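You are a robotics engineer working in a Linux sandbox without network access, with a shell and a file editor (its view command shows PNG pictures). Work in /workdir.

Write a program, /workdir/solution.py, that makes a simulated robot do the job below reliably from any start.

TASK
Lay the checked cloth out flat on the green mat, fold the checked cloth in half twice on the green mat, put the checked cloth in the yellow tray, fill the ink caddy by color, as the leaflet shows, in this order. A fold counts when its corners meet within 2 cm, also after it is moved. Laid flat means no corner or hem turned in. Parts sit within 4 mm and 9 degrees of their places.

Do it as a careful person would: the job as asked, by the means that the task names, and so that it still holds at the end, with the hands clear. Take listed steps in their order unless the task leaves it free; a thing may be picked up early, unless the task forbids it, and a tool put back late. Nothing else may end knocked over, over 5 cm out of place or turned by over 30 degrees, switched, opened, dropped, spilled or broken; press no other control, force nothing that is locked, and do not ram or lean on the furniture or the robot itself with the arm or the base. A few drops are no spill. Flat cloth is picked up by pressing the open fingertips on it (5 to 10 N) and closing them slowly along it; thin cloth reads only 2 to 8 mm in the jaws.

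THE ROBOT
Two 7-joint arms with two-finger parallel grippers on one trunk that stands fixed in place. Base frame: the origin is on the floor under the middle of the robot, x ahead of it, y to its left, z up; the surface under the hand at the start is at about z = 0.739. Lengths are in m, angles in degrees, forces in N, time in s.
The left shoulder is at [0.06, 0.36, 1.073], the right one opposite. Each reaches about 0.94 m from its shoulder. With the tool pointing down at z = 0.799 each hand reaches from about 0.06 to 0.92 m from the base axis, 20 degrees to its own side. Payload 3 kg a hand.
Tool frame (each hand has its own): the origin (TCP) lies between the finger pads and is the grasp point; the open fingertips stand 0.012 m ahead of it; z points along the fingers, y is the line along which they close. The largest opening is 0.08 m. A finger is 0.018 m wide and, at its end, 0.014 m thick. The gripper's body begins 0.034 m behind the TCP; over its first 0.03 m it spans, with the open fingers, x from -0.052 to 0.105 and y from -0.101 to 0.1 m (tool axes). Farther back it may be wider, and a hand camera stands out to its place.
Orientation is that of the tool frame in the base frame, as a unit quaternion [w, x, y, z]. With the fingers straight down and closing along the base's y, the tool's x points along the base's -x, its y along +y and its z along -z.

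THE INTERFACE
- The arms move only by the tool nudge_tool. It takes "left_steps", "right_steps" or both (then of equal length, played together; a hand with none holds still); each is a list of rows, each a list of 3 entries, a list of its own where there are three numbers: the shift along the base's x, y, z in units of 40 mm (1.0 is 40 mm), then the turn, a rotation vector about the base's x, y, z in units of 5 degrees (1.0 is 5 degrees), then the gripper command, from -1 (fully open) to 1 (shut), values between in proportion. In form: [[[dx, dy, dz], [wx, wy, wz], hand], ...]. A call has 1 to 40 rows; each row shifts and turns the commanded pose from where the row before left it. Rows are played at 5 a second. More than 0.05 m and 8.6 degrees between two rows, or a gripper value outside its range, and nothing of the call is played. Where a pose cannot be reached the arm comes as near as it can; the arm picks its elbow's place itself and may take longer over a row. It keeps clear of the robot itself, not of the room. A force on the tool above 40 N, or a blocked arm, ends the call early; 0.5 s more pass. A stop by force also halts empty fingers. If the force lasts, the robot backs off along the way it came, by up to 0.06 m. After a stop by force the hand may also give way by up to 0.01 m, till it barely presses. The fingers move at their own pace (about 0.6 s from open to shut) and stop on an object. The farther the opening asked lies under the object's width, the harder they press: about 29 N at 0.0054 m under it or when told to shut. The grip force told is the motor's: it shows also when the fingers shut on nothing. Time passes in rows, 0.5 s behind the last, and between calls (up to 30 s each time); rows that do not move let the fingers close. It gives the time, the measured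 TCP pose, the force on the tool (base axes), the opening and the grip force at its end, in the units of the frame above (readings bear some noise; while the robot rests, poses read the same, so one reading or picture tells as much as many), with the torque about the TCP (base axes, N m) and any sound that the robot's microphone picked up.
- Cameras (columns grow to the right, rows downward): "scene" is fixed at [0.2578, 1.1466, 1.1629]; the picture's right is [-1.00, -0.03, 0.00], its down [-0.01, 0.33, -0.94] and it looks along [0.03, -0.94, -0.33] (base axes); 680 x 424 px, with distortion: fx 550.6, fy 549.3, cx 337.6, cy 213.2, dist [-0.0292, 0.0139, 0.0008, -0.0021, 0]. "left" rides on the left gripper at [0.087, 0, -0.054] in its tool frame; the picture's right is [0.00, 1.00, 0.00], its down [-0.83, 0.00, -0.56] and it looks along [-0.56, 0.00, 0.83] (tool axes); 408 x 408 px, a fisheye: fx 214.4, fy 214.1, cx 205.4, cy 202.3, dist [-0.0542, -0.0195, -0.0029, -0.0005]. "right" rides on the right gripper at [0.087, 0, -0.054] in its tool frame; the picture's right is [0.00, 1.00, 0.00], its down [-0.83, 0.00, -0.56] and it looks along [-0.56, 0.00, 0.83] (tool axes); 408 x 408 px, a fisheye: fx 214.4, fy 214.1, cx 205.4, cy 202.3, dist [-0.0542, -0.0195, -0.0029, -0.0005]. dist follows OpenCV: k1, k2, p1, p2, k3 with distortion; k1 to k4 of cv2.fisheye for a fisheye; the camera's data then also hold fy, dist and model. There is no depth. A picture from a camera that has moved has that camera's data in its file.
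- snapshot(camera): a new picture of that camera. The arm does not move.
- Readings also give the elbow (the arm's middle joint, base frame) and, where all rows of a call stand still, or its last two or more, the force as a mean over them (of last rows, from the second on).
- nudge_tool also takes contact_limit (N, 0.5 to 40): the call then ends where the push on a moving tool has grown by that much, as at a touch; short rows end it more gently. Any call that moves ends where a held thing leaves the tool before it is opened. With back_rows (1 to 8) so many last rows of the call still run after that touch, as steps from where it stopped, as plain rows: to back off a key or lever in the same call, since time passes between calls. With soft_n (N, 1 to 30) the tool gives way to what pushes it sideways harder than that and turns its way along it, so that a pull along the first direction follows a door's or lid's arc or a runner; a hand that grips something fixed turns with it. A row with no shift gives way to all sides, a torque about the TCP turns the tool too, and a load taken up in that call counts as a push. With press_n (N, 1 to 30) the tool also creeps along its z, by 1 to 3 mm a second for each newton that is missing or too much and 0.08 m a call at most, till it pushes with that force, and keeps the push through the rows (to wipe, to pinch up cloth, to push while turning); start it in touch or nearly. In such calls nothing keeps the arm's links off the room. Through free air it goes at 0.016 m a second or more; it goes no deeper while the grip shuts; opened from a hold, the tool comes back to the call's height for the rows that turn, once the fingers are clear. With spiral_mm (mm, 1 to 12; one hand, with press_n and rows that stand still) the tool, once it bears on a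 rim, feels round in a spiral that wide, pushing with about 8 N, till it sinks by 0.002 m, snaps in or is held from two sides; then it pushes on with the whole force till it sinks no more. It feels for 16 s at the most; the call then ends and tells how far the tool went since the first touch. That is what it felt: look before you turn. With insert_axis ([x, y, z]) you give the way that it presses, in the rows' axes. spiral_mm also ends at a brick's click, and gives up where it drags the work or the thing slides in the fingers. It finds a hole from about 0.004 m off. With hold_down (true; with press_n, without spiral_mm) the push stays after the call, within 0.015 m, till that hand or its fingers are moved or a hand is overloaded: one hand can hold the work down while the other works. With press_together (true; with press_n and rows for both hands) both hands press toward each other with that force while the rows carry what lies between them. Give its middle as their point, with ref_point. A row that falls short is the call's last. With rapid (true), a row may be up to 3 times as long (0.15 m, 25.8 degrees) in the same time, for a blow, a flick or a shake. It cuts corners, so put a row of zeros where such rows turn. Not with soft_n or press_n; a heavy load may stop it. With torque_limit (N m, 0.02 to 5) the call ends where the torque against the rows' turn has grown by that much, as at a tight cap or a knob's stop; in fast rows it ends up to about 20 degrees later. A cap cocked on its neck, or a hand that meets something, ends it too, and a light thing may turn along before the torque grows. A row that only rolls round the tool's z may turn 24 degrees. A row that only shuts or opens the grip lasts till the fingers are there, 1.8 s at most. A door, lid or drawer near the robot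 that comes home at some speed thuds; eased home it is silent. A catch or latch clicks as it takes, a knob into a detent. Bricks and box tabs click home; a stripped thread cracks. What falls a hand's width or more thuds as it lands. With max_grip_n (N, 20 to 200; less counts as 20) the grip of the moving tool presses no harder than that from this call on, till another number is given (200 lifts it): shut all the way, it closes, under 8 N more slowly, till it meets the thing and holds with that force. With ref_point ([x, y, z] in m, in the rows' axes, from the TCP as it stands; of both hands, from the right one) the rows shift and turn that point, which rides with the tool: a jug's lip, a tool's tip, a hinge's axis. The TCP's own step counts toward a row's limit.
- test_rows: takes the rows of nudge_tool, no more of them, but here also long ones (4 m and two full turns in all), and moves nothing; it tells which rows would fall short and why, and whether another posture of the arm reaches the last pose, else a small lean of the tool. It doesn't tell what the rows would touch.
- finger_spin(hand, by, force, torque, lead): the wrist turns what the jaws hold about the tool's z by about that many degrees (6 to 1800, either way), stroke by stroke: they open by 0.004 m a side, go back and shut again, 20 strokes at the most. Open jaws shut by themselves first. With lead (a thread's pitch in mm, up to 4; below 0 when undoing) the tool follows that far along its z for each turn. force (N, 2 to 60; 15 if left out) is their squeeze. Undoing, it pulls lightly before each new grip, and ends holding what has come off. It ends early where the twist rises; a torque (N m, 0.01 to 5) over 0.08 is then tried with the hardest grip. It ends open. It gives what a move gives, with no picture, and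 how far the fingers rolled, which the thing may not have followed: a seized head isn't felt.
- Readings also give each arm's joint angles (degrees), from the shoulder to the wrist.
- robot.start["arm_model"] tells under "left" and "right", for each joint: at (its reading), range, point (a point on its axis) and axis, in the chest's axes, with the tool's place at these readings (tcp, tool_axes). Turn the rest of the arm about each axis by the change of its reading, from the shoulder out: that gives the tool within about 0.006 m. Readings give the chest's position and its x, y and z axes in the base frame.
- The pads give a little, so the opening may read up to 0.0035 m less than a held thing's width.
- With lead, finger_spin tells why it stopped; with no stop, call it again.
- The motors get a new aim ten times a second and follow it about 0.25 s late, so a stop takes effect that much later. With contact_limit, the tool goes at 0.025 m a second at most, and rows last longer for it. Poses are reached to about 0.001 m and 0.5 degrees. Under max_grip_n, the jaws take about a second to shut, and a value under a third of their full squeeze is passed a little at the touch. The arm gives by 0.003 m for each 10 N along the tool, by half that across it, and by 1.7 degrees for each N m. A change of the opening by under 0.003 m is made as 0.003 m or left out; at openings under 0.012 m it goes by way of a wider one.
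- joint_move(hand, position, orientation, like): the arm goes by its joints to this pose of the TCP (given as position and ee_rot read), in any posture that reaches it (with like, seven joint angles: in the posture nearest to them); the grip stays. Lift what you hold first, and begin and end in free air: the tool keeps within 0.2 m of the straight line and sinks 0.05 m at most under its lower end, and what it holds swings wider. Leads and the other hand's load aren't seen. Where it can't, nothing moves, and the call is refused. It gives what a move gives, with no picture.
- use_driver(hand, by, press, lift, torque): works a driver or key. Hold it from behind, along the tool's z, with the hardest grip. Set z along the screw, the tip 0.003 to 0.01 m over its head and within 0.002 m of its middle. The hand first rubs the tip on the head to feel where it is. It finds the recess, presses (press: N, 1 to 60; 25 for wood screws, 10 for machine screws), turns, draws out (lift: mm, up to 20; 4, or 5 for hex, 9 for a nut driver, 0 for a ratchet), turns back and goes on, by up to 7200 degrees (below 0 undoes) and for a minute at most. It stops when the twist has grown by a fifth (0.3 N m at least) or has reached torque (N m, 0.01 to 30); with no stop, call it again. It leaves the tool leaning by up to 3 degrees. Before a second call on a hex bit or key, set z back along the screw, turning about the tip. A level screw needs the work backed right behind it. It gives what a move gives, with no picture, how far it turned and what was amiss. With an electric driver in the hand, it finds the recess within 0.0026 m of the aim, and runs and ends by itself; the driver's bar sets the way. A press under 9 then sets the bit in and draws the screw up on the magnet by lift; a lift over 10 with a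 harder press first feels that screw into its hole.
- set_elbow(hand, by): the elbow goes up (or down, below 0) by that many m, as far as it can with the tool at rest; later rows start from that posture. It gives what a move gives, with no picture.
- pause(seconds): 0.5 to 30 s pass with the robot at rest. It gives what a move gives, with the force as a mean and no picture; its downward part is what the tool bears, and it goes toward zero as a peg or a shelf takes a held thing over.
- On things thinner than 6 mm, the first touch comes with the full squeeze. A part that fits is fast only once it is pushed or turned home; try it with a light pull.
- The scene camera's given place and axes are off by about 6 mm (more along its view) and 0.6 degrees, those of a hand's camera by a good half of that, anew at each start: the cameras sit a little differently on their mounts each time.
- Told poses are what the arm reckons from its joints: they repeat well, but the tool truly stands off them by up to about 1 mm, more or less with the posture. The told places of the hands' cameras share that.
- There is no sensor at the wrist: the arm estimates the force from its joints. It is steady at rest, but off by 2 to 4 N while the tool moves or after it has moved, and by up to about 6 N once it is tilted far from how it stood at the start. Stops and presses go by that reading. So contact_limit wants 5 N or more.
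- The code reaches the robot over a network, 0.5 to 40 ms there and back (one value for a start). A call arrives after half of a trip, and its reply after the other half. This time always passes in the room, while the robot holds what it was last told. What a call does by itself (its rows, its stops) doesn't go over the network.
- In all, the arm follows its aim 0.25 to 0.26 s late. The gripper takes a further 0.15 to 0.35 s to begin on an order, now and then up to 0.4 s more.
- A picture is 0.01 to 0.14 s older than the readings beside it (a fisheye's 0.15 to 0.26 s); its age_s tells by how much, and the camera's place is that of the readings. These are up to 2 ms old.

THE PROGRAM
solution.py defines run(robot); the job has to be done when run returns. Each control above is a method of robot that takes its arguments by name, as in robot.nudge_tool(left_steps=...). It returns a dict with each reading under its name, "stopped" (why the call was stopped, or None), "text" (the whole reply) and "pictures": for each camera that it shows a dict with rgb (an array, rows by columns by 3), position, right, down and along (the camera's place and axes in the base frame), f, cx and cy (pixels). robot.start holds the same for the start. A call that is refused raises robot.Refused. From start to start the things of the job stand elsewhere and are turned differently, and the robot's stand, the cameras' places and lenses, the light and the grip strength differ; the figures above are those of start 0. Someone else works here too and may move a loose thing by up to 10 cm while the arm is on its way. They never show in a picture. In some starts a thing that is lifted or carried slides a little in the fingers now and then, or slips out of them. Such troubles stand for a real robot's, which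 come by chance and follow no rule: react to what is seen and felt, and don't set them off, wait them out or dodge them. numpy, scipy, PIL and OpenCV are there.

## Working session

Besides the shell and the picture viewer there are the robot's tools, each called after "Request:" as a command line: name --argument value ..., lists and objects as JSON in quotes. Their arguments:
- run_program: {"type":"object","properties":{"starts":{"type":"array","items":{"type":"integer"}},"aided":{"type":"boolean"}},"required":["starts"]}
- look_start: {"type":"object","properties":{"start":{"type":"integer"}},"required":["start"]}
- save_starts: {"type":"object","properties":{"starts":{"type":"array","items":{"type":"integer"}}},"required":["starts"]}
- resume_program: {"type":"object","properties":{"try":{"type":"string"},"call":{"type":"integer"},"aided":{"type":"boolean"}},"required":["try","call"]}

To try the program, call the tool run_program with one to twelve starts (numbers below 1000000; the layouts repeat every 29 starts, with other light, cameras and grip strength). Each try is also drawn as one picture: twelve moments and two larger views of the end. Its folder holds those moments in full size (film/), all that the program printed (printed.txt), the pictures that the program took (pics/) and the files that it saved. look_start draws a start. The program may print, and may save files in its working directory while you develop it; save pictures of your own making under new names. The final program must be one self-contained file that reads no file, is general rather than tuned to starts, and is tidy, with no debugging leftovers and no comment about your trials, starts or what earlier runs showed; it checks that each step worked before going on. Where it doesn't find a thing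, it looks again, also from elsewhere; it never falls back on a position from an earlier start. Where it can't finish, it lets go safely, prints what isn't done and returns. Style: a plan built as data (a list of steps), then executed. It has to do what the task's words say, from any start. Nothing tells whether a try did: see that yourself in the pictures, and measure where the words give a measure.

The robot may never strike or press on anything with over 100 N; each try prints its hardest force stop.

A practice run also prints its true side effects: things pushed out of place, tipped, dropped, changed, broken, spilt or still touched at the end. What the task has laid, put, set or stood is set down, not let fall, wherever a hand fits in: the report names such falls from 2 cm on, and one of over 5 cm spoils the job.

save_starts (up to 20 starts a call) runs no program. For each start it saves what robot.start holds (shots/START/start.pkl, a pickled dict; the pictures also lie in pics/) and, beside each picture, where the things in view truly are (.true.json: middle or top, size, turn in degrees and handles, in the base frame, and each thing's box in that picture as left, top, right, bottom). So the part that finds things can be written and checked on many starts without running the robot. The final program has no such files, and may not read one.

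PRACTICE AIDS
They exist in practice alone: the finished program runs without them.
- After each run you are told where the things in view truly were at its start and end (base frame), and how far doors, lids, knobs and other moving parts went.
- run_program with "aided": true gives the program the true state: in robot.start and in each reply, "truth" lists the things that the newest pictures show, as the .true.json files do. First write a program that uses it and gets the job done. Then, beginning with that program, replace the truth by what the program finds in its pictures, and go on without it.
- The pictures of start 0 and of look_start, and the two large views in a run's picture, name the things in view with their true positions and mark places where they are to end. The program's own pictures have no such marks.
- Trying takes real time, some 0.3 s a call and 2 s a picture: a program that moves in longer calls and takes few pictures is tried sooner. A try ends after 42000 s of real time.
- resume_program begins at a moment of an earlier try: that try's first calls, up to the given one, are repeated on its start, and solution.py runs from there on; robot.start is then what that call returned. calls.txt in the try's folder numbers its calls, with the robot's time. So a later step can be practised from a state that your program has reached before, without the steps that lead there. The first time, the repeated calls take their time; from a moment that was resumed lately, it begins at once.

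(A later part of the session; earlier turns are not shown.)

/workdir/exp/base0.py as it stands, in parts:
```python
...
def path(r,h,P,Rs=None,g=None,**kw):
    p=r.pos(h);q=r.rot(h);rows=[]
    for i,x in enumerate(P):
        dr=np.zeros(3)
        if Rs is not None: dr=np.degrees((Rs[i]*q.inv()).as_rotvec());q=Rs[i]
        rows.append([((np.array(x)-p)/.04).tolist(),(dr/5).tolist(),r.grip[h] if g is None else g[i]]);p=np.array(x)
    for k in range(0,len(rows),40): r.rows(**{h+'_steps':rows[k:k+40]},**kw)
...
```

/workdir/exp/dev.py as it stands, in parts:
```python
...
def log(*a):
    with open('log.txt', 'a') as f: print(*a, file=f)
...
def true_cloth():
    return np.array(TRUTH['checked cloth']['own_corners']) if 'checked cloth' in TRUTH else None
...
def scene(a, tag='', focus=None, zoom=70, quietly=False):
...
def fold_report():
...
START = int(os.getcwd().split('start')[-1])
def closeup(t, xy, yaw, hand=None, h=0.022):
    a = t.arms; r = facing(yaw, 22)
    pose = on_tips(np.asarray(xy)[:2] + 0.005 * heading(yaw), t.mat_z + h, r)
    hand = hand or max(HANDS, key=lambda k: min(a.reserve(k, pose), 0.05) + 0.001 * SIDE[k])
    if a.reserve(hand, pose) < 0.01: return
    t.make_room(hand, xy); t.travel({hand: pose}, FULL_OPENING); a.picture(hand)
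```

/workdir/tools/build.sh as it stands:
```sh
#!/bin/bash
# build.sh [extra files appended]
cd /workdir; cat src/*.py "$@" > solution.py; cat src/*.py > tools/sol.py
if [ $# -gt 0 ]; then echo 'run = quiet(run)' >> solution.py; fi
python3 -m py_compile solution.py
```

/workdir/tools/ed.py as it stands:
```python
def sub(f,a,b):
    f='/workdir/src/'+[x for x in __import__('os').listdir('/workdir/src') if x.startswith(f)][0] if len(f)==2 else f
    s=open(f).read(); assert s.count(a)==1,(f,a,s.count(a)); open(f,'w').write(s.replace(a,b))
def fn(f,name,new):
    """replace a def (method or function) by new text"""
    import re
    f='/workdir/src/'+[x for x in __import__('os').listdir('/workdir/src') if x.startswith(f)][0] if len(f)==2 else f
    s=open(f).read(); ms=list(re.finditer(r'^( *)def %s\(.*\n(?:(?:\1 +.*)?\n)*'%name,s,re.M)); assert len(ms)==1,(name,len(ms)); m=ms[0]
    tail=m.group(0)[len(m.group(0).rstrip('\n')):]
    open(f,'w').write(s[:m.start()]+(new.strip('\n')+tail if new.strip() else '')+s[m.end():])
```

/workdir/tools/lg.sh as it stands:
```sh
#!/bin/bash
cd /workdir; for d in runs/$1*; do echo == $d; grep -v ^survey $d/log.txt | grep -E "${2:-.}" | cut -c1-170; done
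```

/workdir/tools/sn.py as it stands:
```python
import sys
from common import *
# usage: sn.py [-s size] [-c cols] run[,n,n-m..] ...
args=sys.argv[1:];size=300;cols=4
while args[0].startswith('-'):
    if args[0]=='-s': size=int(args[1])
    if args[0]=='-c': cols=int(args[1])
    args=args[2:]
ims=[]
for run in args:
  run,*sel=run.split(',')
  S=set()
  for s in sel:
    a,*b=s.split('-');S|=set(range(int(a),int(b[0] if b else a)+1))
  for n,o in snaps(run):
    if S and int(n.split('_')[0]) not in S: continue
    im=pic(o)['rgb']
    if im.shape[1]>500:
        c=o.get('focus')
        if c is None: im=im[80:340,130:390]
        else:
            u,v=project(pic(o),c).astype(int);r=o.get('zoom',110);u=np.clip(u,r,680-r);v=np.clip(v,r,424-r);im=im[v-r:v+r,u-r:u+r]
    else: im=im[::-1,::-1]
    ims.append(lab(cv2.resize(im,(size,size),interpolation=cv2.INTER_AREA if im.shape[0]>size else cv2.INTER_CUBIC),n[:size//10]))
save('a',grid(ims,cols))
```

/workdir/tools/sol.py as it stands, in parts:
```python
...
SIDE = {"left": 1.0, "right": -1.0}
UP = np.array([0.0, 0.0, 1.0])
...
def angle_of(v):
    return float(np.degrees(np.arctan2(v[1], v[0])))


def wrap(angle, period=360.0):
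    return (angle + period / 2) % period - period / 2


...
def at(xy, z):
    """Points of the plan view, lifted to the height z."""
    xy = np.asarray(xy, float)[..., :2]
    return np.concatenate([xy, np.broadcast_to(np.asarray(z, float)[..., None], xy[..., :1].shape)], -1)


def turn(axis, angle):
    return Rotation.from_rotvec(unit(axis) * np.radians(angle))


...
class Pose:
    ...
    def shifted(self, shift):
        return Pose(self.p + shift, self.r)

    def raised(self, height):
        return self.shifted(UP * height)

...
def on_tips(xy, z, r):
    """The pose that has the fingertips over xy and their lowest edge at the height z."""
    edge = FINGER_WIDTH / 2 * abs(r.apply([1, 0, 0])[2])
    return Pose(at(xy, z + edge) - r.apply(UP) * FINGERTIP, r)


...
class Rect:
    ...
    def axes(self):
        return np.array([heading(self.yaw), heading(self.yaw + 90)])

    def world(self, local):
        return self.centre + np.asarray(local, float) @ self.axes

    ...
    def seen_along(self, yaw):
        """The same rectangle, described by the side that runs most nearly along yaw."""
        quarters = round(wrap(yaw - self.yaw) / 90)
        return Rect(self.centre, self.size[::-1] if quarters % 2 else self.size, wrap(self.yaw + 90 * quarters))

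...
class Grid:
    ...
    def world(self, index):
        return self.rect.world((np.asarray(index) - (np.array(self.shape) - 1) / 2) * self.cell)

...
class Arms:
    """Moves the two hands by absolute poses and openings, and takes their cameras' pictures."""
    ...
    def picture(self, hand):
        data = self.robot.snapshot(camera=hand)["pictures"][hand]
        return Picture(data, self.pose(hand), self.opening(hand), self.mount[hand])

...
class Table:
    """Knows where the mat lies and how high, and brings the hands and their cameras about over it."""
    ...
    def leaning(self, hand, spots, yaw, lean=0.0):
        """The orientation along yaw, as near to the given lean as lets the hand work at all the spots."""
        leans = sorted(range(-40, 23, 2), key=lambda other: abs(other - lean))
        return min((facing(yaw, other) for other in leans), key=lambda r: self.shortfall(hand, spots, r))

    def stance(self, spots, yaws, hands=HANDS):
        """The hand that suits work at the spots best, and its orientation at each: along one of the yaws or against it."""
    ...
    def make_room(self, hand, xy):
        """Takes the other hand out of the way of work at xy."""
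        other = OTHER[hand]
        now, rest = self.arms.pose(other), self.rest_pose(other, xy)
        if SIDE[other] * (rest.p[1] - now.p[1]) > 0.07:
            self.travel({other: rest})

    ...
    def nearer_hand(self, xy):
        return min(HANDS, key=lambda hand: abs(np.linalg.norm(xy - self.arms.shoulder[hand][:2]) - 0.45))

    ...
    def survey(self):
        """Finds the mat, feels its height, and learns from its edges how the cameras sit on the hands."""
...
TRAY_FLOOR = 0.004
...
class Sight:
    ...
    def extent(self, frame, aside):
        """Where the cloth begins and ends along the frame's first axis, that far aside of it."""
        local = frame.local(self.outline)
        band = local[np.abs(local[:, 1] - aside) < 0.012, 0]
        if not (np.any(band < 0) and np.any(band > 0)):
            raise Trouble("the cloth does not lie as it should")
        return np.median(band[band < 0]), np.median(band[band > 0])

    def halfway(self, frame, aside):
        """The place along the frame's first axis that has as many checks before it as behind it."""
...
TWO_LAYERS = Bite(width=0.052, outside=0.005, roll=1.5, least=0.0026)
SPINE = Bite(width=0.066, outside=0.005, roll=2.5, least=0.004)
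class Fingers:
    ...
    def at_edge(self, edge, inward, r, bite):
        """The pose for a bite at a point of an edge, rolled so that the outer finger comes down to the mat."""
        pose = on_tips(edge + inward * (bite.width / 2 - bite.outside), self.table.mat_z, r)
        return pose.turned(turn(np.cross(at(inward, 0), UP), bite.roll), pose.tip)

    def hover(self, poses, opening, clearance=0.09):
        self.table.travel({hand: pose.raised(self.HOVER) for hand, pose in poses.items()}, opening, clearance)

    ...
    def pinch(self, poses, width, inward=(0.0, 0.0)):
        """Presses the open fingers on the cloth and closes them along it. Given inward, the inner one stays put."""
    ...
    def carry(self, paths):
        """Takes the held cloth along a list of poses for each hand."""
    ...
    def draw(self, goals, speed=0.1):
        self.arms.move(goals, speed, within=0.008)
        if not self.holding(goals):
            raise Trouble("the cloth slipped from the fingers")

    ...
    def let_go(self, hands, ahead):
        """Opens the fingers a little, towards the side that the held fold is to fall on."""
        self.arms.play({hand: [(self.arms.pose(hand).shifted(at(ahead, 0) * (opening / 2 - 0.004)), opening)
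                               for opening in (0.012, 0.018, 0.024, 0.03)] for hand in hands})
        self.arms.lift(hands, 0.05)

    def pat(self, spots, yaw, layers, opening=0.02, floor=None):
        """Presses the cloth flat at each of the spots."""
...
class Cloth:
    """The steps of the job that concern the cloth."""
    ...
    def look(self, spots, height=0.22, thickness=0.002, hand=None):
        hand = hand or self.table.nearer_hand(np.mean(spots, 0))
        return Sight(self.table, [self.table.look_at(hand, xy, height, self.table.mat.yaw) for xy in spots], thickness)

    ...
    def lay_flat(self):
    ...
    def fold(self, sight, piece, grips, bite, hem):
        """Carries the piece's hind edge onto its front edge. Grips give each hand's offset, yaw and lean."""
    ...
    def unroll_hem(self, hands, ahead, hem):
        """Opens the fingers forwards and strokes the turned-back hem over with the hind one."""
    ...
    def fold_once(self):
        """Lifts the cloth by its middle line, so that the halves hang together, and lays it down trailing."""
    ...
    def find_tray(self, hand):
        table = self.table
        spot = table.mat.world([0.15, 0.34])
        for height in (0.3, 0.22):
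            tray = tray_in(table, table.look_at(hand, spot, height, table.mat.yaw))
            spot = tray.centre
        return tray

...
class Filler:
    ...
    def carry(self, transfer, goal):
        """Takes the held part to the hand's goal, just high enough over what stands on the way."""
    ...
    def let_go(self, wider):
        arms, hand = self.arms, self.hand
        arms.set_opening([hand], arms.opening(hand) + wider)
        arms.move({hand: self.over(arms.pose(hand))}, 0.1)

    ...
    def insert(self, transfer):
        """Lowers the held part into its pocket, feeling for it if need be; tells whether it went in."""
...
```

View /workdir/v/a.png

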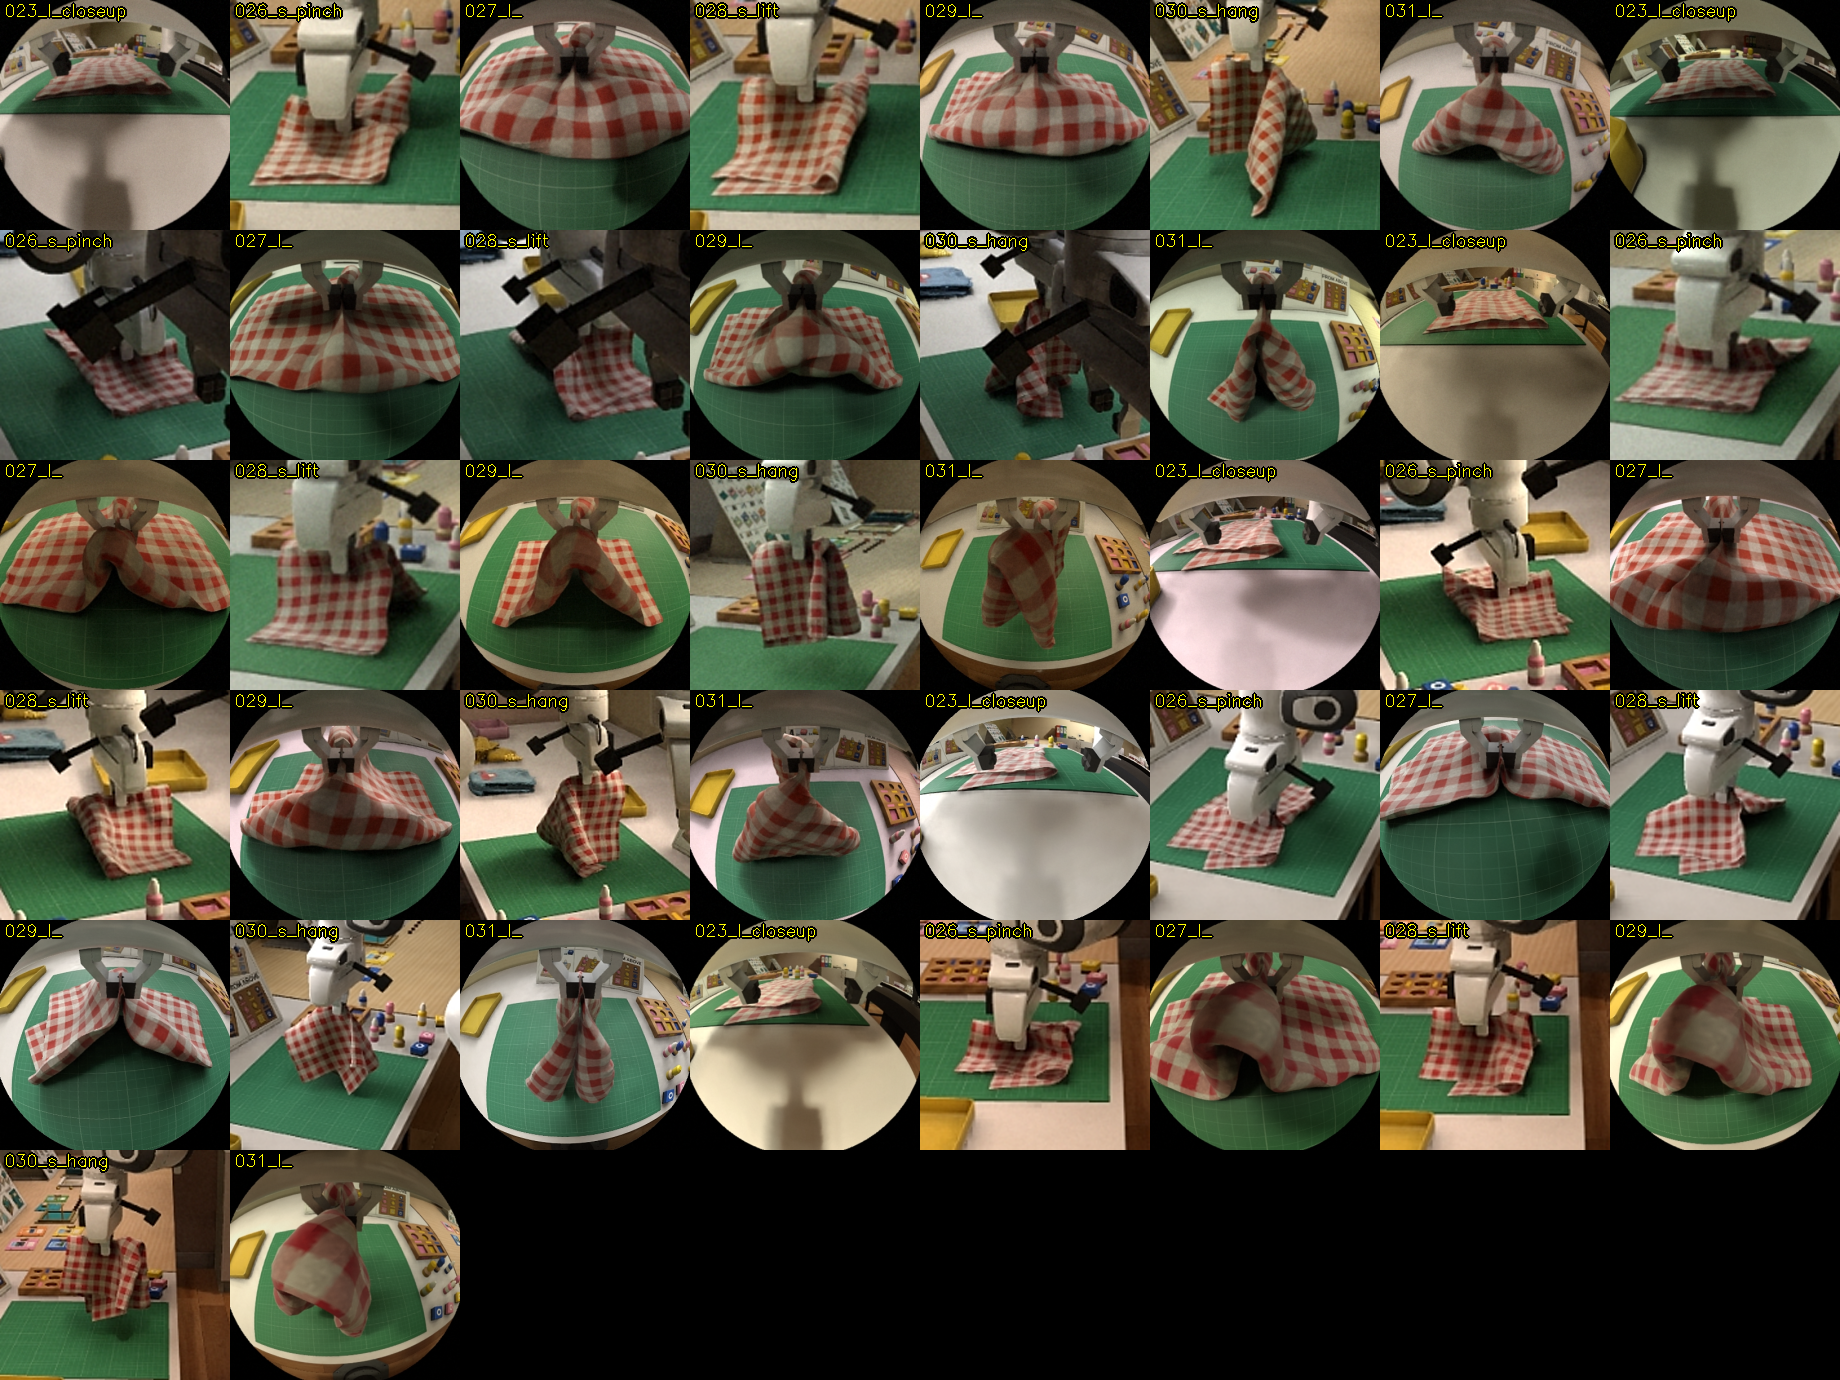

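```bash
cd /workdir && cat > exp/e41.py <<'E'
GRIP=0.105
PRESS=8
VS={0:(0.076,0.0),1:(0.076,-0.035),2:(0.076,0.03),5:(0.06,0.0),8:(0.06,-0.035),9:(0.076,-0.055)}
def run(robot):
    a=Arms(robot);t=Table(a);t.survey();c=Cloth(t);f=c.fingers;mat=t.mat
    c.lay_flat();c.fold_once()
    w,x=VS[START];log('pat V',VS[START])
    sight = c.look(mat.world(c.HOME + [[0.0, -0.12], [0.0, 0.12]]), 0.22, 0.004)
    piece = sight.rect.seen_along(mat.yaw - 90);h=t.nearer_hand(piece.centre)
    r=t.leaning(h,piece.world([[-0.1,x],[0.1,x]]),piece.yaw+90)
    P=lambda al,z:on_tips(piece.world([al,x]),t.mat_z+z,r)
    t.make_room(h,piece.world([0.1*SIDE[h],0]))
    mid=c.look([piece.centre],0.19,0.004,h).halfway(piece,0.02)
    f.hover({h:P(mid,0)},w);f.pinch({h:P(mid,0.001)},w)
    hang=0.151-w/2
    f.draw({h:P(mid+0.02,0.07)})
    f.draw({h:P(0.11,hang+0.03)});scene(a,'hang',zoom=90);a.picture(h)
    f.carry({h:[P(al,np.interp(al,[0.049-hang,0.04,0.12],[0.01,hang-0.014,hang+0.009])) for al in np.linspace(0.1,0.029-hang,23)]})
    scene(a,'laid');log('pat laid',fold_report())
    f.let_go([h],-piece.axes[0])
    p=c.look([piece.world([-0.03,0])],0.19,0.006,h).rect.seen_along(piece.yaw)
    f.pat(p.world([[-0.06,y] for y in (0.05,0,-0.05)]+[[0,-0.055],[0.055,-0.055]]),p.yaw+90,4)
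    closeup(t,true_cloth()[0]-[0.07,0,0],t.mat.yaw+90)
E
tools/build.sh exp/dev.py exp/e41.py
```

```text
(no output)
```

Request:
run_program --starts '[0,1,2,5,8,9]' --aided true

```text
start 0: the program ran to its end; ended at 232 s after 127 calls; force stops 0; side effects: none; picture: runs/080_start0/film.png
truly, at the start (base frame, m): checked cloth middle [0.328, 0.424, 0.734], its own corners [[0.221, 0.569, 0.667], [0.217, 0.268, 0.691], [0.48, 0.283, 0.742], [0.459, 0.585, 0.74]], 89% lying open; green mat top [0.433, 0.11, 0.741], turned -91.0 degrees; yellow tray top [0.581, 0.479, 0.743], turned -79.0 degrees; pink ink cube middle [0.265, -0.217, 0.75], turned -97.0 degrees; pink dauber middle [0.362, -0.264, 0.765], turned -29.0 degrees; pink ink refill middle [0.402, -0.15, 0.769], turned -87.0 degrees; yellow ink cube middle [0.3, -0.275, 0.75], turned 171.0 degrees; yellow dauber middle [0.316, -0.115, 0.765], turned -15.0 degrees; yellow ink refill middle [0.414, -0.245, 0.769], turned -78.0 degrees; blue ink cube middle [0.259, -0.155, 0.75], turned 32.0 degrees; blue dauber middle [0.318, -0.182, 0.765], turned -92.0 degrees; blue ink refill middle [0.356, -0.317, 0.769], turned -41.0 degrees; ink caddy leaflet middle [0.772, -0.036, 0.872], turned -104.0 degrees; oak ink caddy middle [0.526, -0.216, 0.75], turned -91.0 degrees; yellow tray middle [0.581, 0.479, 0.753], turned -79.0 degrees
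truly, at the end (base frame, m): checked cloth middle [0.439, 0.182, 0.746], its own corners [[0.499, 0.096, 0.742], [0.502, 0.1, 0.744], [0.513, 0.105, 0.746], [0.499, 0.114, 0.742]], 28% lying open; green mat top [0.433, 0.11, 0.741], turned -91.0 degrees; yellow tray top [0.581, 0.479, 0.743], turned -79.0 degrees; pink ink cube middle [0.265, -0.217, 0.75], turned -97.0 degrees; pink ink refill middle [0.402, -0.15, 0.769], turned -87.0 degrees; yellow ink cube middle [0.3, -0.275, 0.75], turned 171.0 degrees; yellow dauber middle [0.316, -0.115, 0.765], turned -15.0 degrees; blue ink cube middle [0.259, -0.155, 0.75], turned 32.0 degrees; blue dauber middle [0.318, -0.182, 0.765], turned -92.0 degrees; blue ink refill middle [0.356, -0.317, 0.769], turned -41.0 degrees; folded blue baby t-shirt middle [0.438, 0.704, 0.768]; folded blue baby t-shirt middle [0.432, 0.698, 0.749]; oak ink caddy middle [0.526, -0.216, 0.75], turned -91.0 degrees; yellow tray middle [0.581, 0.479, 0.753], turned -79.0 degrees; ink caddy leaflet middle [0.772, -0.036, 0.872], turned -104.0 degrees

start 1: the program ran to its end; ended at 202 s after 121 calls; force stops 0; side effects: none; picture: runs/080_start1/film.png
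truly, at the start (base frame, m): checked cloth middle [0.368, 0.483, 0.728], its own corners [[0.255, 0.632, 0.669], [0.271, 0.331, 0.674], [0.52, 0.344, 0.736], [0.498, 0.645, 0.734]], 88% lying open; green mat top [0.493, 0.154, 0.735], turned -87.0 degrees; yellow tray top [0.636, 0.489, 0.737], turned -98.0 degrees; pink ink cube middle [0.346, -0.169, 0.744], turned 147.0 degrees; pink dauber middle [0.404, -0.158, 0.759], turned 121.0 degrees; pink ink refill middle [0.467, -0.12, 0.763], turned -83.0 degrees; yellow ink cube middle [0.329, -0.251, 0.744], turned -7.0 degrees; yellow dauber middle [0.39, -0.102, 0.759], turned -155.0 degrees; yellow ink refill middle [0.459, -0.168, 0.763], turned -171.0 degrees; blue ink cube middle [0.455, -0.219, 0.744], turned 49.0 degrees; blue dauber middle [0.397, -0.262, 0.759], turned -72.0 degrees; blue ink refill middle [0.464, -0.279, 0.763], turned -136.0 degrees; yellow tray middle [0.636, 0.489, 0.747], turned -98.0 degrees; oak ink caddy middle [0.605, -0.166, 0.744], turned -87.0 degrees; folded blue baby t-shirt middle [0.462, 0.747, 0.762]
truly, at the end (base frame, m): checked cloth middle [0.496, 0.216, 0.739], its own corners [[0.539, 0.114, 0.736], [0.56, 0.137, 0.737], [0.557, 0.14, 0.74], [0.539, 0.159, 0.736]], 28% lying open; green mat top [0.493, 0.154, 0.735], turned -87.0 degrees; yellow tray top [0.636, 0.489, 0.737], turned -98.0 degrees; pink ink cube middle [0.346, -0.169, 0.744], turned 147.0 degrees; pink dauber middle [0.404, -0.158, 0.759], turned 121.0 degrees; pink ink refill middle [0.467, -0.12, 0.763], turned -83.0 degrees; yellow ink cube middle [0.329, -0.251, 0.744], turned -7.0 degrees; yellow dauber middle [0.39, -0.102, 0.759], turned -155.0 degrees; yellow ink refill middle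 [0.459, -0.168, 0.763], turned -171.0 degrees; blue ink cube middle [0.455, -0.219, 0.744], turned 49.0 degrees; blue dauber middle [0.397, -0.262, 0.759], turned -72.0 degrees; blue ink refill middle [0.464, -0.279, 0.763], turned -136.0 degrees; oak ink caddy middle [0.605, -0.166, 0.744], turned -87.0 degrees; folded blue baby t-shirt middle [0.462, 0.747, 0.762]; folded blue baby t-shirt middle [0.457, 0.741, 0.743]; yellow tray middle [0.636, 0.489, 0.747], turned -98.0 degrees

start 2: the program ran to its end; ended at 211 s after 126 calls; force stops 0; side effects: none; picture: runs/080_start2/film.png
truly, at the start (base frame, m): checked cloth middle [0.51, 0.307, 0.736], its own corners [[0.386, 0.465, 0.695], [0.42, 0.168, 0.667], [0.654, 0.159, 0.744], [0.639, 0.458, 0.761]], 86% lying open; green mat top [0.653, 0.005, 0.743], turned -84.0 degrees; yellow tray top [0.749, 0.385, 0.745], turned -82.0 degrees; pink ink cube middle [0.603, -0.45, 0.751], turned 2.0 degrees; pink dauber middle [0.613, -0.398, 0.767], turned -86.0 degrees; pink ink refill middle [0.542, -0.25, 0.771], turned 33.0 degrees; yellow ink cube middle [0.528, -0.401, 0.751], turned -85.0 degrees; yellow dauber middle [0.556, -0.331, 0.767], turned 116.0 degrees; yellow ink refill middle [0.657, -0.344, 0.771], turned 4.0 degrees; blue ink cube middle [0.61, -0.257, 0.751], turned 98.0 degrees; blue dauber middle [0.659, -0.257, 0.767], turned -86.0 degrees; blue ink refill middle [0.683, -0.407, 0.771], turned -60.0 degrees; yellow tray middle [0.749, 0.385, 0.755], turned -82.0 degrees; oak ink caddy middle [0.786, -0.307, 0.752], turned -84.0 degrees
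truly, at the end (base frame, m): checked cloth middle [0.586, 0.077, 0.747], its own corners [[0.669, 0.007, 0.744], [0.644, -0.01, 0.744], [0.656, 0.004, 0.746], [0.665, 0.025, 0.744]], 29% lying open; green mat top [0.653, 0.005, 0.743], turned -84.0 degrees; yellow tray top [0.749, 0.385, 0.745], turned -82.0 degrees; pink ink cube middle [0.603, -0.45, 0.751], turned 2.0 degrees; pink dauber middle [0.613, -0.398, 0.767], turned -86.0 degrees; pink ink refill middle [0.542, -0.25, 0.771], turned 33.0 degrees; yellow ink cube middle [0.528, -0.401, 0.751], turned -85.0 degrees; yellow dauber middle [0.556, -0.331, 0.767], turned 116.0 degrees; blue ink cube middle [0.61, -0.257, 0.751], turned 98.0 degrees; blue dauber middle [0.659, -0.257, 0.767], turned -86.0 degrees; folded blue baby t-shirt middle [0.584, 0.595, 0.769]; ink caddy leaflet middle [0.969, 0.036, 0.873], turned -89.0 degrees; folded blue baby t-shirt middle [0.579, 0.588, 0.75]; oak ink caddy middle [0.786, -0.307, 0.752], turned -84.0 degrees; yellow tray middle [0.749, 0.385, 0.755], turned -82.0 degrees

start 5: the program ran to its end; ended at 219 s after 123 calls; force stops 0; side effects: none; picture: runs/080_start5/film.png
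truly, at the start (base frame, m): checked cloth middle [0.365, 0.325, 0.732], its own corners [[0.281, 0.491, 0.668], [0.256, 0.192, 0.665], [0.488, 0.16, 0.743], [0.519, 0.461, 0.741]], 83% lying open; green mat top [0.449, -0.013, 0.742], turned -96.0 degrees; yellow tray top [0.659, 0.288, 0.744], turned -105.0 degrees; pink ink cube middle [0.335, -0.282, 0.75], turned 35.0 degrees; pink dauber middle [0.379, -0.371, 0.766], turned 0.0 degrees; pink ink refill middle [0.405, -0.255, 0.77], turned 51.0 degrees; yellow ink cube middle [0.23, -0.397, 0.75], turned 109.0 degrees; yellow dauber middle [0.276, -0.313, 0.766], turned -92.0 degrees; yellow ink refill middle [0.304, -0.402, 0.77], turned 77.0 degrees; blue ink cube middle [0.276, -0.242, 0.75], turned -88.0 degrees; blue dauber middle [0.33, -0.348, 0.766], turned 88.0 degrees; blue ink refill middle [0.223, -0.264, 0.77], turned -114.0 degrees; ink caddy leaflet middle [0.771, -0.235, 0.873], turned -90.0 degrees; oak ink caddy middle [0.512, -0.346, 0.751], turned -96.0 degrees; yellow tray middle [0.659, 0.288, 0.754], turned -105.0 degrees
truly, at the end (base frame, m): checked cloth middle [0.47, 0.059, 0.746], its own corners [[0.544, -0.025, 0.743], [0.527, -0.021, 0.745], [0.531, -0.018, 0.746], [0.54, -0.009, 0.743]], 28% lying open; green mat top [0.449, -0.013, 0.742], turned -96.0 degrees; yellow tray top [0.659, 0.288, 0.744], turned -105.0 degrees; pink ink cube middle [0.335, -0.282, 0.75], turned 35.0 degrees; pink dauber middle [0.379, -0.371, 0.766], turned 0.0 degrees; pink ink refill middle [0.405, -0.255, 0.77], turned 51.0 degrees; yellow ink cube middle [0.23, -0.397, 0.75], turned 109.0 degrees; yellow dauber middle [0.276, -0.313, 0.766], turned -92.0 degrees; yellow ink refill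 middle [0.304, -0.402, 0.77], turned 77.0 degrees; blue ink cube middle [0.276, -0.242, 0.75], turned -88.0 degrees; blue dauber middle [0.33, -0.348, 0.766], turned 88.0 degrees; blue ink refill middle [0.223, -0.264, 0.77], turned -114.0 degrees; oak ink caddy middle [0.512, -0.346, 0.751], turned -96.0 degrees; folded blue baby t-shirt middle [0.505, 0.579, 0.769]; folded blue baby t-shirt middle [0.499, 0.573, 0.749]; ink caddy leaflet middle [0.771, -0.235, 0.873], turned -90.0 degrees

start 8: the program ran to its end; ended at 203 s after 121 calls; force stops 0; side effects: none; picture: runs/080_start8/film.png
truly, at the start (base frame, m): checked cloth middle [0.363, 0.378, 0.737], its own corners [[0.259, 0.538, 0.681], [0.272, 0.236, 0.667], [0.502, 0.226, 0.747], [0.503, 0.529, 0.745]], 84% lying open; green mat top [0.494, 0.043, 0.746], turned -88.0 degrees; yellow tray top [0.642, 0.406, 0.748], turned -98.0 degrees; pink ink cube middle [0.347, -0.26, 0.755], turned -90.0 degrees; pink dauber middle [0.471, -0.352, 0.77], turned -20.0 degrees; pink ink refill middle [0.468, -0.221, 0.774], turned -158.0 degrees; yellow ink cube middle [0.337, -0.377, 0.755], turned -72.0 degrees; yellow dauber middle [0.403, -0.217, 0.77], turned -149.0 degrees; yellow ink refill middle [0.386, -0.36, 0.774], turned -98.0 degrees; blue ink cube middle [0.346, -0.193, 0.755], turned -11.0 degrees; blue dauber middle [0.47, -0.271, 0.77], turned -74.0 degrees; blue ink refill middle [0.56, -0.392, 0.774], turned -82.0 degrees; oak ink caddy middle [0.603, -0.278, 0.755], turned -88.0 degrees; ink caddy leaflet middle [0.85, -0.051, 0.877], turned -99.0 degrees; yellow tray middle [0.642, 0.406, 0.758], turned -98.0 degrees
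truly, at the end (base frame, m): checked cloth middle [0.503, 0.114, 0.751], its own corners [[0.556, 0.025, 0.747], [0.561, 0.026, 0.748], [0.589, 0.052, 0.747], [0.532, 0.078, 0.747]], 30% lying open; green mat top [0.494, 0.043, 0.746], turned -88.0 degrees; yellow tray top [0.642, 0.406, 0.748], turned -98.0 degrees; pink ink cube middle [0.347, -0.26, 0.755], turned -90.0 degrees; pink dauber middle [0.471, -0.352, 0.77], turned -20.0 degrees; pink ink refill middle [0.468, -0.221, 0.774], turned -158.0 degrees; yellow ink cube middle [0.337, -0.377, 0.755], turned -72.0 degrees; yellow dauber middle [0.403, -0.217, 0.77], turned -149.0 degrees; yellow ink refill middle [0.386, -0.36, 0.774], turned -98.0 degrees; blue ink cube middle [0.346, -0.193, 0.755], turned -11.0 degrees; blue dauber middle [0.47, -0.271, 0.77], turned -74.0 degrees; blue ink refill middle [0.56, -0.392, 0.774], turned -82.0 degrees; folded blue baby t-shirt middle [0.467, 0.636, 0.773]; oak ink caddy middle [0.603, -0.278, 0.755], turned -88.0 degrees; folded blue baby t-shirt middle [0.462, 0.63, 0.754]; ink caddy leaflet middle [0.85, -0.051, 0.877], turned -99.0 degrees

start 9: the program ran to its end; ended at 200 s after 121 calls; force stops 0; side effects: none; picture: runs/080_start9/film.png
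truly, at the start (base frame, m): checked cloth middle [0.47, 0.434, 0.748], its own corners [[0.359, 0.582, 0.684], [0.361, 0.284, 0.698], [0.622, 0.301, 0.751], [0.596, 0.592, 0.78]], 84% lying open; green mat top [0.583, 0.126, 0.75], turned -89.0 degrees; yellow tray top [0.675, 0.472, 0.752], turned -92.0 degrees; pink ink cube middle [0.425, -0.186, 0.758], turned -110.0 degrees; pink dauber middle [0.496, -0.255, 0.774], turned -93.0 degrees; pink ink refill middle [0.486, -0.195, 0.778], turned -4.0 degrees; yellow ink cube middle [0.438, -0.264, 0.758], turned 162.0 degrees; yellow dauber middle [0.559, -0.132, 0.774], turned -91.0 degrees; yellow ink refill middle [0.503, -0.094, 0.778], turned 106.0 degrees; blue ink cube middle [0.435, -0.12, 0.758], turned 167.0 degrees; blue dauber middle [0.567, -0.188, 0.774], turned 41.0 degrees; blue ink refill middle [0.551, -0.246, 0.778], turned -86.0 degrees; oak ink caddy middle [0.683, -0.198, 0.759], turned -89.0 degrees; yellow tray middle [0.675, 0.472, 0.762], turned -92.0 degrees; ink caddy leaflet middle [0.921, 0.01, 0.88], turned -100.0 degrees
truly, at the end (base frame, m): checked cloth middle [0.501, 0.177, 0.755], its own corners [[0.559, 0.087, 0.751], [0.551, 0.091, 0.753], [0.575, 0.107, 0.754], [0.537, 0.138, 0.751]], 28% lying open; green mat top [0.583, 0.126, 0.75], turned -89.0 degrees; yellow tray top [0.675, 0.472, 0.752], turned -92.0 degrees; yellow dauber middle [0.559, -0.132, 0.774], turned -91.0 degrees; yellow ink refill middle [0.503, -0.094, 0.778], turned 106.0 degrees; blue ink cube middle [0.435, -0.12, 0.758], turned 167.0 degrees; blue dauber middle [0.567, -0.188, 0.774], turned 41.0 degrees; oak ink caddy middle [0.683, -0.198, 0.759], turned -89.0 degrees; folded blue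 baby t-shirt middle [0.572, 0.72, 0.776]; folded blue baby t-shirt middle [0.567, 0.714, 0.757]; yellow tray middle [0.675, 0.472, 0.762], turned -92.0 degrees; ink caddy leaflet middle [0.921, 0.01, 0.88], turned -100.0 degrees
```

```bash
cd /workdir && tools/lg.sh 080 'pinch.*HALF|pat|let_go.*ALL|!!' | cut -c1-110; cd tools; python3 sn.py -s 230 -c 7 080_start{0,1,2,5,8,9},27-33
```

```text
== runs/080_start0
151 c87 #22 pat HALF [[10,-3,-2],[-11,-4,-1]] top 18 0.52
pat V (0.076, 0.0)
195 c105 #26 pinch 4.2 HALF [[18,0,-1],[-10,-5,-1]] top 50 0.4
pat laid ALL4 18 [[12,6,2],[-3,14,-2],[-3,-4,-2]]
206 c114 #30 let_go ALL4 19 [[12,6,2],[-3,15,-2],[-3,-4,-2]] top 33 0.27
223 c122 #32 pat ALL4 18 [[11,5,2],[-3,14,-2],[-3,-4,-2]] top 23 0.28
== runs/080_start1
141 c84 #22 pat HALF [[3,8,-2],[9,6,-2]] top 19 0.51
pat V (0.076, -0.035)
165 c99 #26 pinch 3.2 HALF [[4,11,-2],[11,2,-2]] top 39 0.41
pat laid ALL4 44 [[-4,0,1],[-20,24,-1],[-21,-20,-1]]
177 c108 #30 let_go ALL4 45 [[-3,1,2],[-20,24,0],[-22,-21,0]] top 30 0.27
192 c116 #32 pat ALL4 45 [[-3,3,3],[-20,23,-1],[-22,-22,-1]] top 19 0.28
== runs/080_start2
145 c87 #22 pat HALF [[7,1,-1],[-3,-1,0]] top 15 0.51
pat V (0.076, 0.03)
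174 c104 #26 pinch 3.4 HALF [[8,0,-1],[-10,-7,-1]] top 63 0.4
pat laid ALL4 39 [[17,13,1],[23,32,0],[26,13,0]]
186 c113 #30 let_go ALL4 39 [[16,13,1],[23,32,0],[26,14,0]] top 33 0.27
201 c121 #32 pat ALL4 41 [[13,13,2],[25,33,0],[27,14,0]] top 21 0.29
== runs/080_start5
151 c86 #22 pat HALF [[8,1,-2],[-1,0,-1]] top 15 0.52
pat V (0.06, 0.0)
181 c101 #26 pinch 10.8 HALF [[7,1,-2],[-1,-1,-1]] top 45 0.43
pat laid ALL4 18 [[4,0,1],[12,14,-1],[17,-1,-1]]
193 c110 #30 let_go ALL4 19 [[5,2,1],[13,13,-2],[18,-2,-2]] top 33 0.27
209 c118 #32 pat ALL4 18 [[4,3,1],[12,13,-2],[17,-2,-2]] top 20 0.28
== runs/080_start8
141 c84 #22 pat HALF [[8,1,-2],[-6,-5,-1]] top 16 0.51
pat V (0.06, -0.035)
166 c99 #26 pinch 5.8 HALF [[8,4,-2],[-6,-11,-2]] top 49 0.44
pat laid ALL4 60 [[26,24,-1],[-27,52,-1],[-6,-1,-1]]
178 c108 #30 let_go ALL4 60 [[26,25,-1],[-28,52,-1],[-6,-1,-1]] top 33 0.27
193 c116 #32 pat ALL4 63 [[29,25,-1],[-27,53,-1],[-5,-1,-1]] top 27 0.3
== runs/080_start9
141 c84 #22 pat HALF [[9,-1,-1],[-10,-3,0]] top 16 0.52
pat V (0.076, -0.055)
164 c99 #26 pinch 7.6 HALF [[10,1,-1],[-11,-1,0]] top 39 0.46
pat laid ALL4 56 [[24,12,2],[-12,46,-2],[9,-5,-2]]
175 c108 #30 let_go ALL4 56 [[24,15,1],[-14,47,-2],[7,-4,-2]] top 34 0.27
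191 c116 #32 pat ALL4 56 [[24,16,1],[-13,47,-2],[8,-4,-2]] top 25 0.28
```

View /workdir/v/a.png

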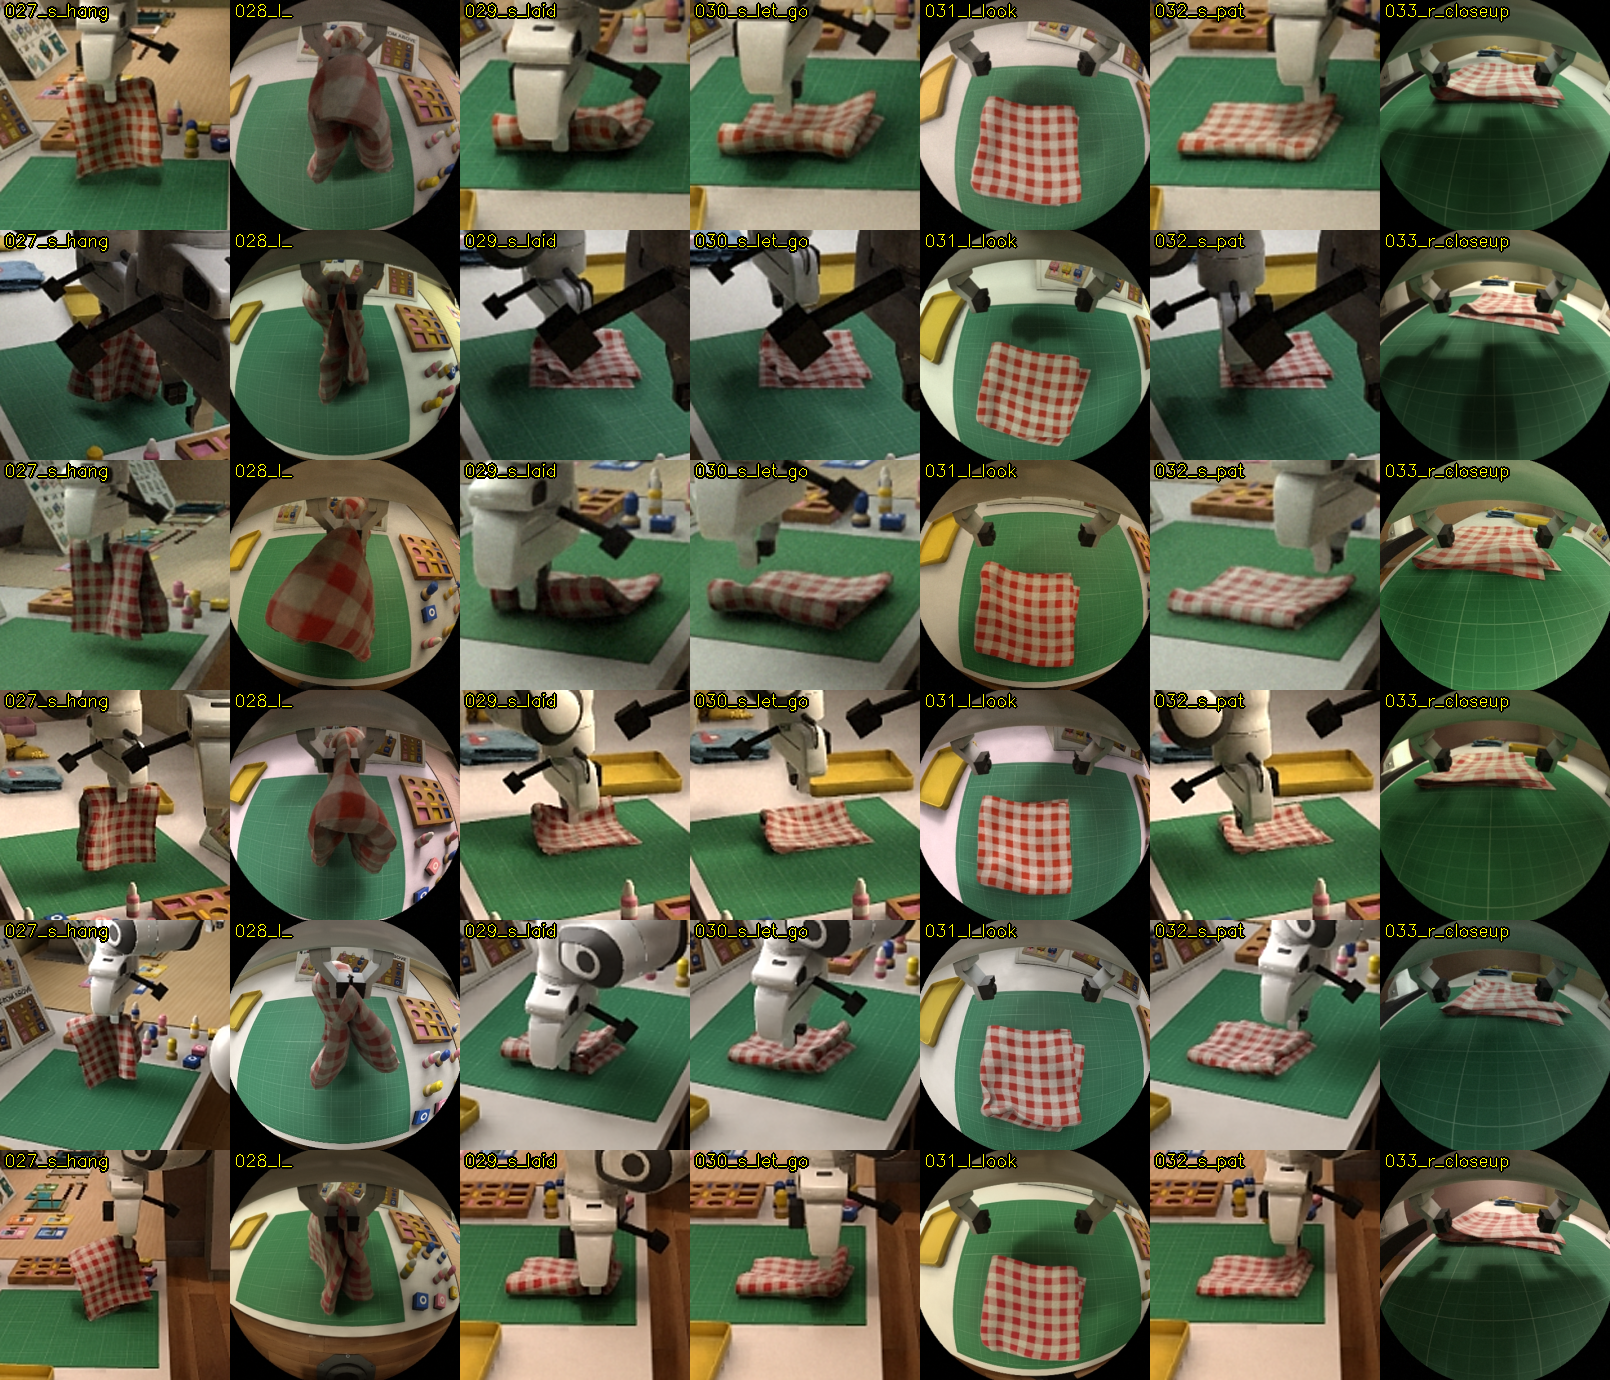

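```bash
cd /workdir && python3 - <<'E'
import sys; sys.path.insert(0,'tools')
from ed import *
fn('60','fold_again','''
    def fold_again(self, side):
        mat = self.table.mat
        sight = self.look(mat.world(self.HOME + [[0.0, -0.12], [0.0, 0.12]]), 0.22, 0.004)
        piece = sight.rect.seen_along(mat.yaw - 90 * side)
        hand = self.table.nearer_hand(piece.centre)
        self.table.make_room(hand, piece.centre - [0, 0.1 * SIDE[hand]])
        piece = self.fold(sight, piece, {hand: (ASIDE * side, piece.yaw + 90 * side, 0.0)}, TWO_LAYERS, hem=HEM)
        spots = [[0.03, y] for y in (0.055, 0.0, -0.055)] + [[0.105, -0.055], [0.105, 0.0], [0.105, 0.055], [0.12, 0.06]]
        self.fingers.pat(piece.world(np.array(spots) * [1, side]), piece.yaw + 90, 4)
        return piece.world([0.075, 0])
''')
fn('60','stow','''
    def stow(self, spot, edge_yaw, flip, aside):
        table, fingers, mat = self.table, self.fingers, self.table.mat
        hand = table.nearer_hand(mat.world([0.1, 0.17]))
        tray = self.find_tray(hand).seen_along(mat.yaw + edge_yaw)
        sight = self.look([spot], 0.22, 0.006, hand)
        packet = sight.rect.seen_along(mat.yaw + edge_yaw)
        swing = wrap(tray.yaw - packet.yaw)
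        if flip:
            tray = tray.seen_along(tray.yaw + 180)
        across = -aside if flip else aside
        hind, spine = sight.extent(packet, aside)
        floor, end = table.z + TRAY_FLOOR, spine - hind - SPINE.width + SPINE.outside - (0.072 if flip else 0.062)
        yaw = table.stance([packet.centre, tray.centre], [tray.yaw - 90], [hand])[1][0].apply([0, 1, 0])
        r = table.leaning(hand, [packet.centre, *tray.world([[end + 0.02, across], [-0.03, across]])], angle_of(yaw) - 90)
        pose = fingers.at_edge(packet.world([spine, aside]), -packet.axes[0], turn(UP, -swing) * r, SPINE)
        fingers.hover({hand: pose}, SPINE.width)
        fingers.pinch({hand: pose}, SPINE.width, -packet.axes[0])
        fingers.draw({hand: self.arms.pose(hand).shifted(at(packet.axes[0] * -0.02, 0.07))})
        fingers.draw({hand: self.arms.pose(hand).raised(0.06)})
        for along, height in ((-0.07, 0.14), (-0.06, 0.10), (end - 0.035, 0.06), (end - 0.012, 0.035), (end, 0.012)):
            fingers.draw({hand: on_tips(tray.world([along, across]), floor + height, r)}, 0.08)
            if height == 0.14:
                scene(self.arms, 'hang', quietly=True); self.arms.picture(hand)
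        if flip:
            self.unroll_hem([hand], tray.axes[0], 0.04)
        else:
            fingers.let_go([hand], tray.axes[0])
        tray = tray.seen_along(mat.yaw)
        p = self.look([tray.centre], 0.17, 0.008, hand).rect
        fingers.pat(p.world([[-0.05, 0.04], [-0.05, -0.04], [0.0, 0.0], [0.05, 0.04], [0.05, -0.04]]), tray.yaw, 4, floor=floor)
        self.look([tray.centre], 0.17, 0.008, hand)
''')
E
cat > exp/e23.py <<'E'
ASIDE=0.01;HEM=0.056;GRIP=0.086;PRESS=8
V={0:'A',1:'A',2:'A',5:'B',8:'B',9:'C',10:'C',11:'C',12:'D',14:'D',16:'E',18:'E'}[START]
side,edge,flip,aside={'A':(-1,-90,0,0.012),'B':(-1,-90,1,0.012),'C':(1,90,1,-0.012),'D':(1,180,0,0.0),'E':(-1,180,0,0.0)}[V]
def run(robot):
    a=Arms(robot);t=Table(a);t.survey();c=Cloth(t);log('pat V',V)
    c.lay_flat();c.fold_once()
    c.stow(c.fold_again(side),edge,flip,aside)
E
tools/build.sh exp/dev.py exp/e23.py
```

```text
(no output)
```

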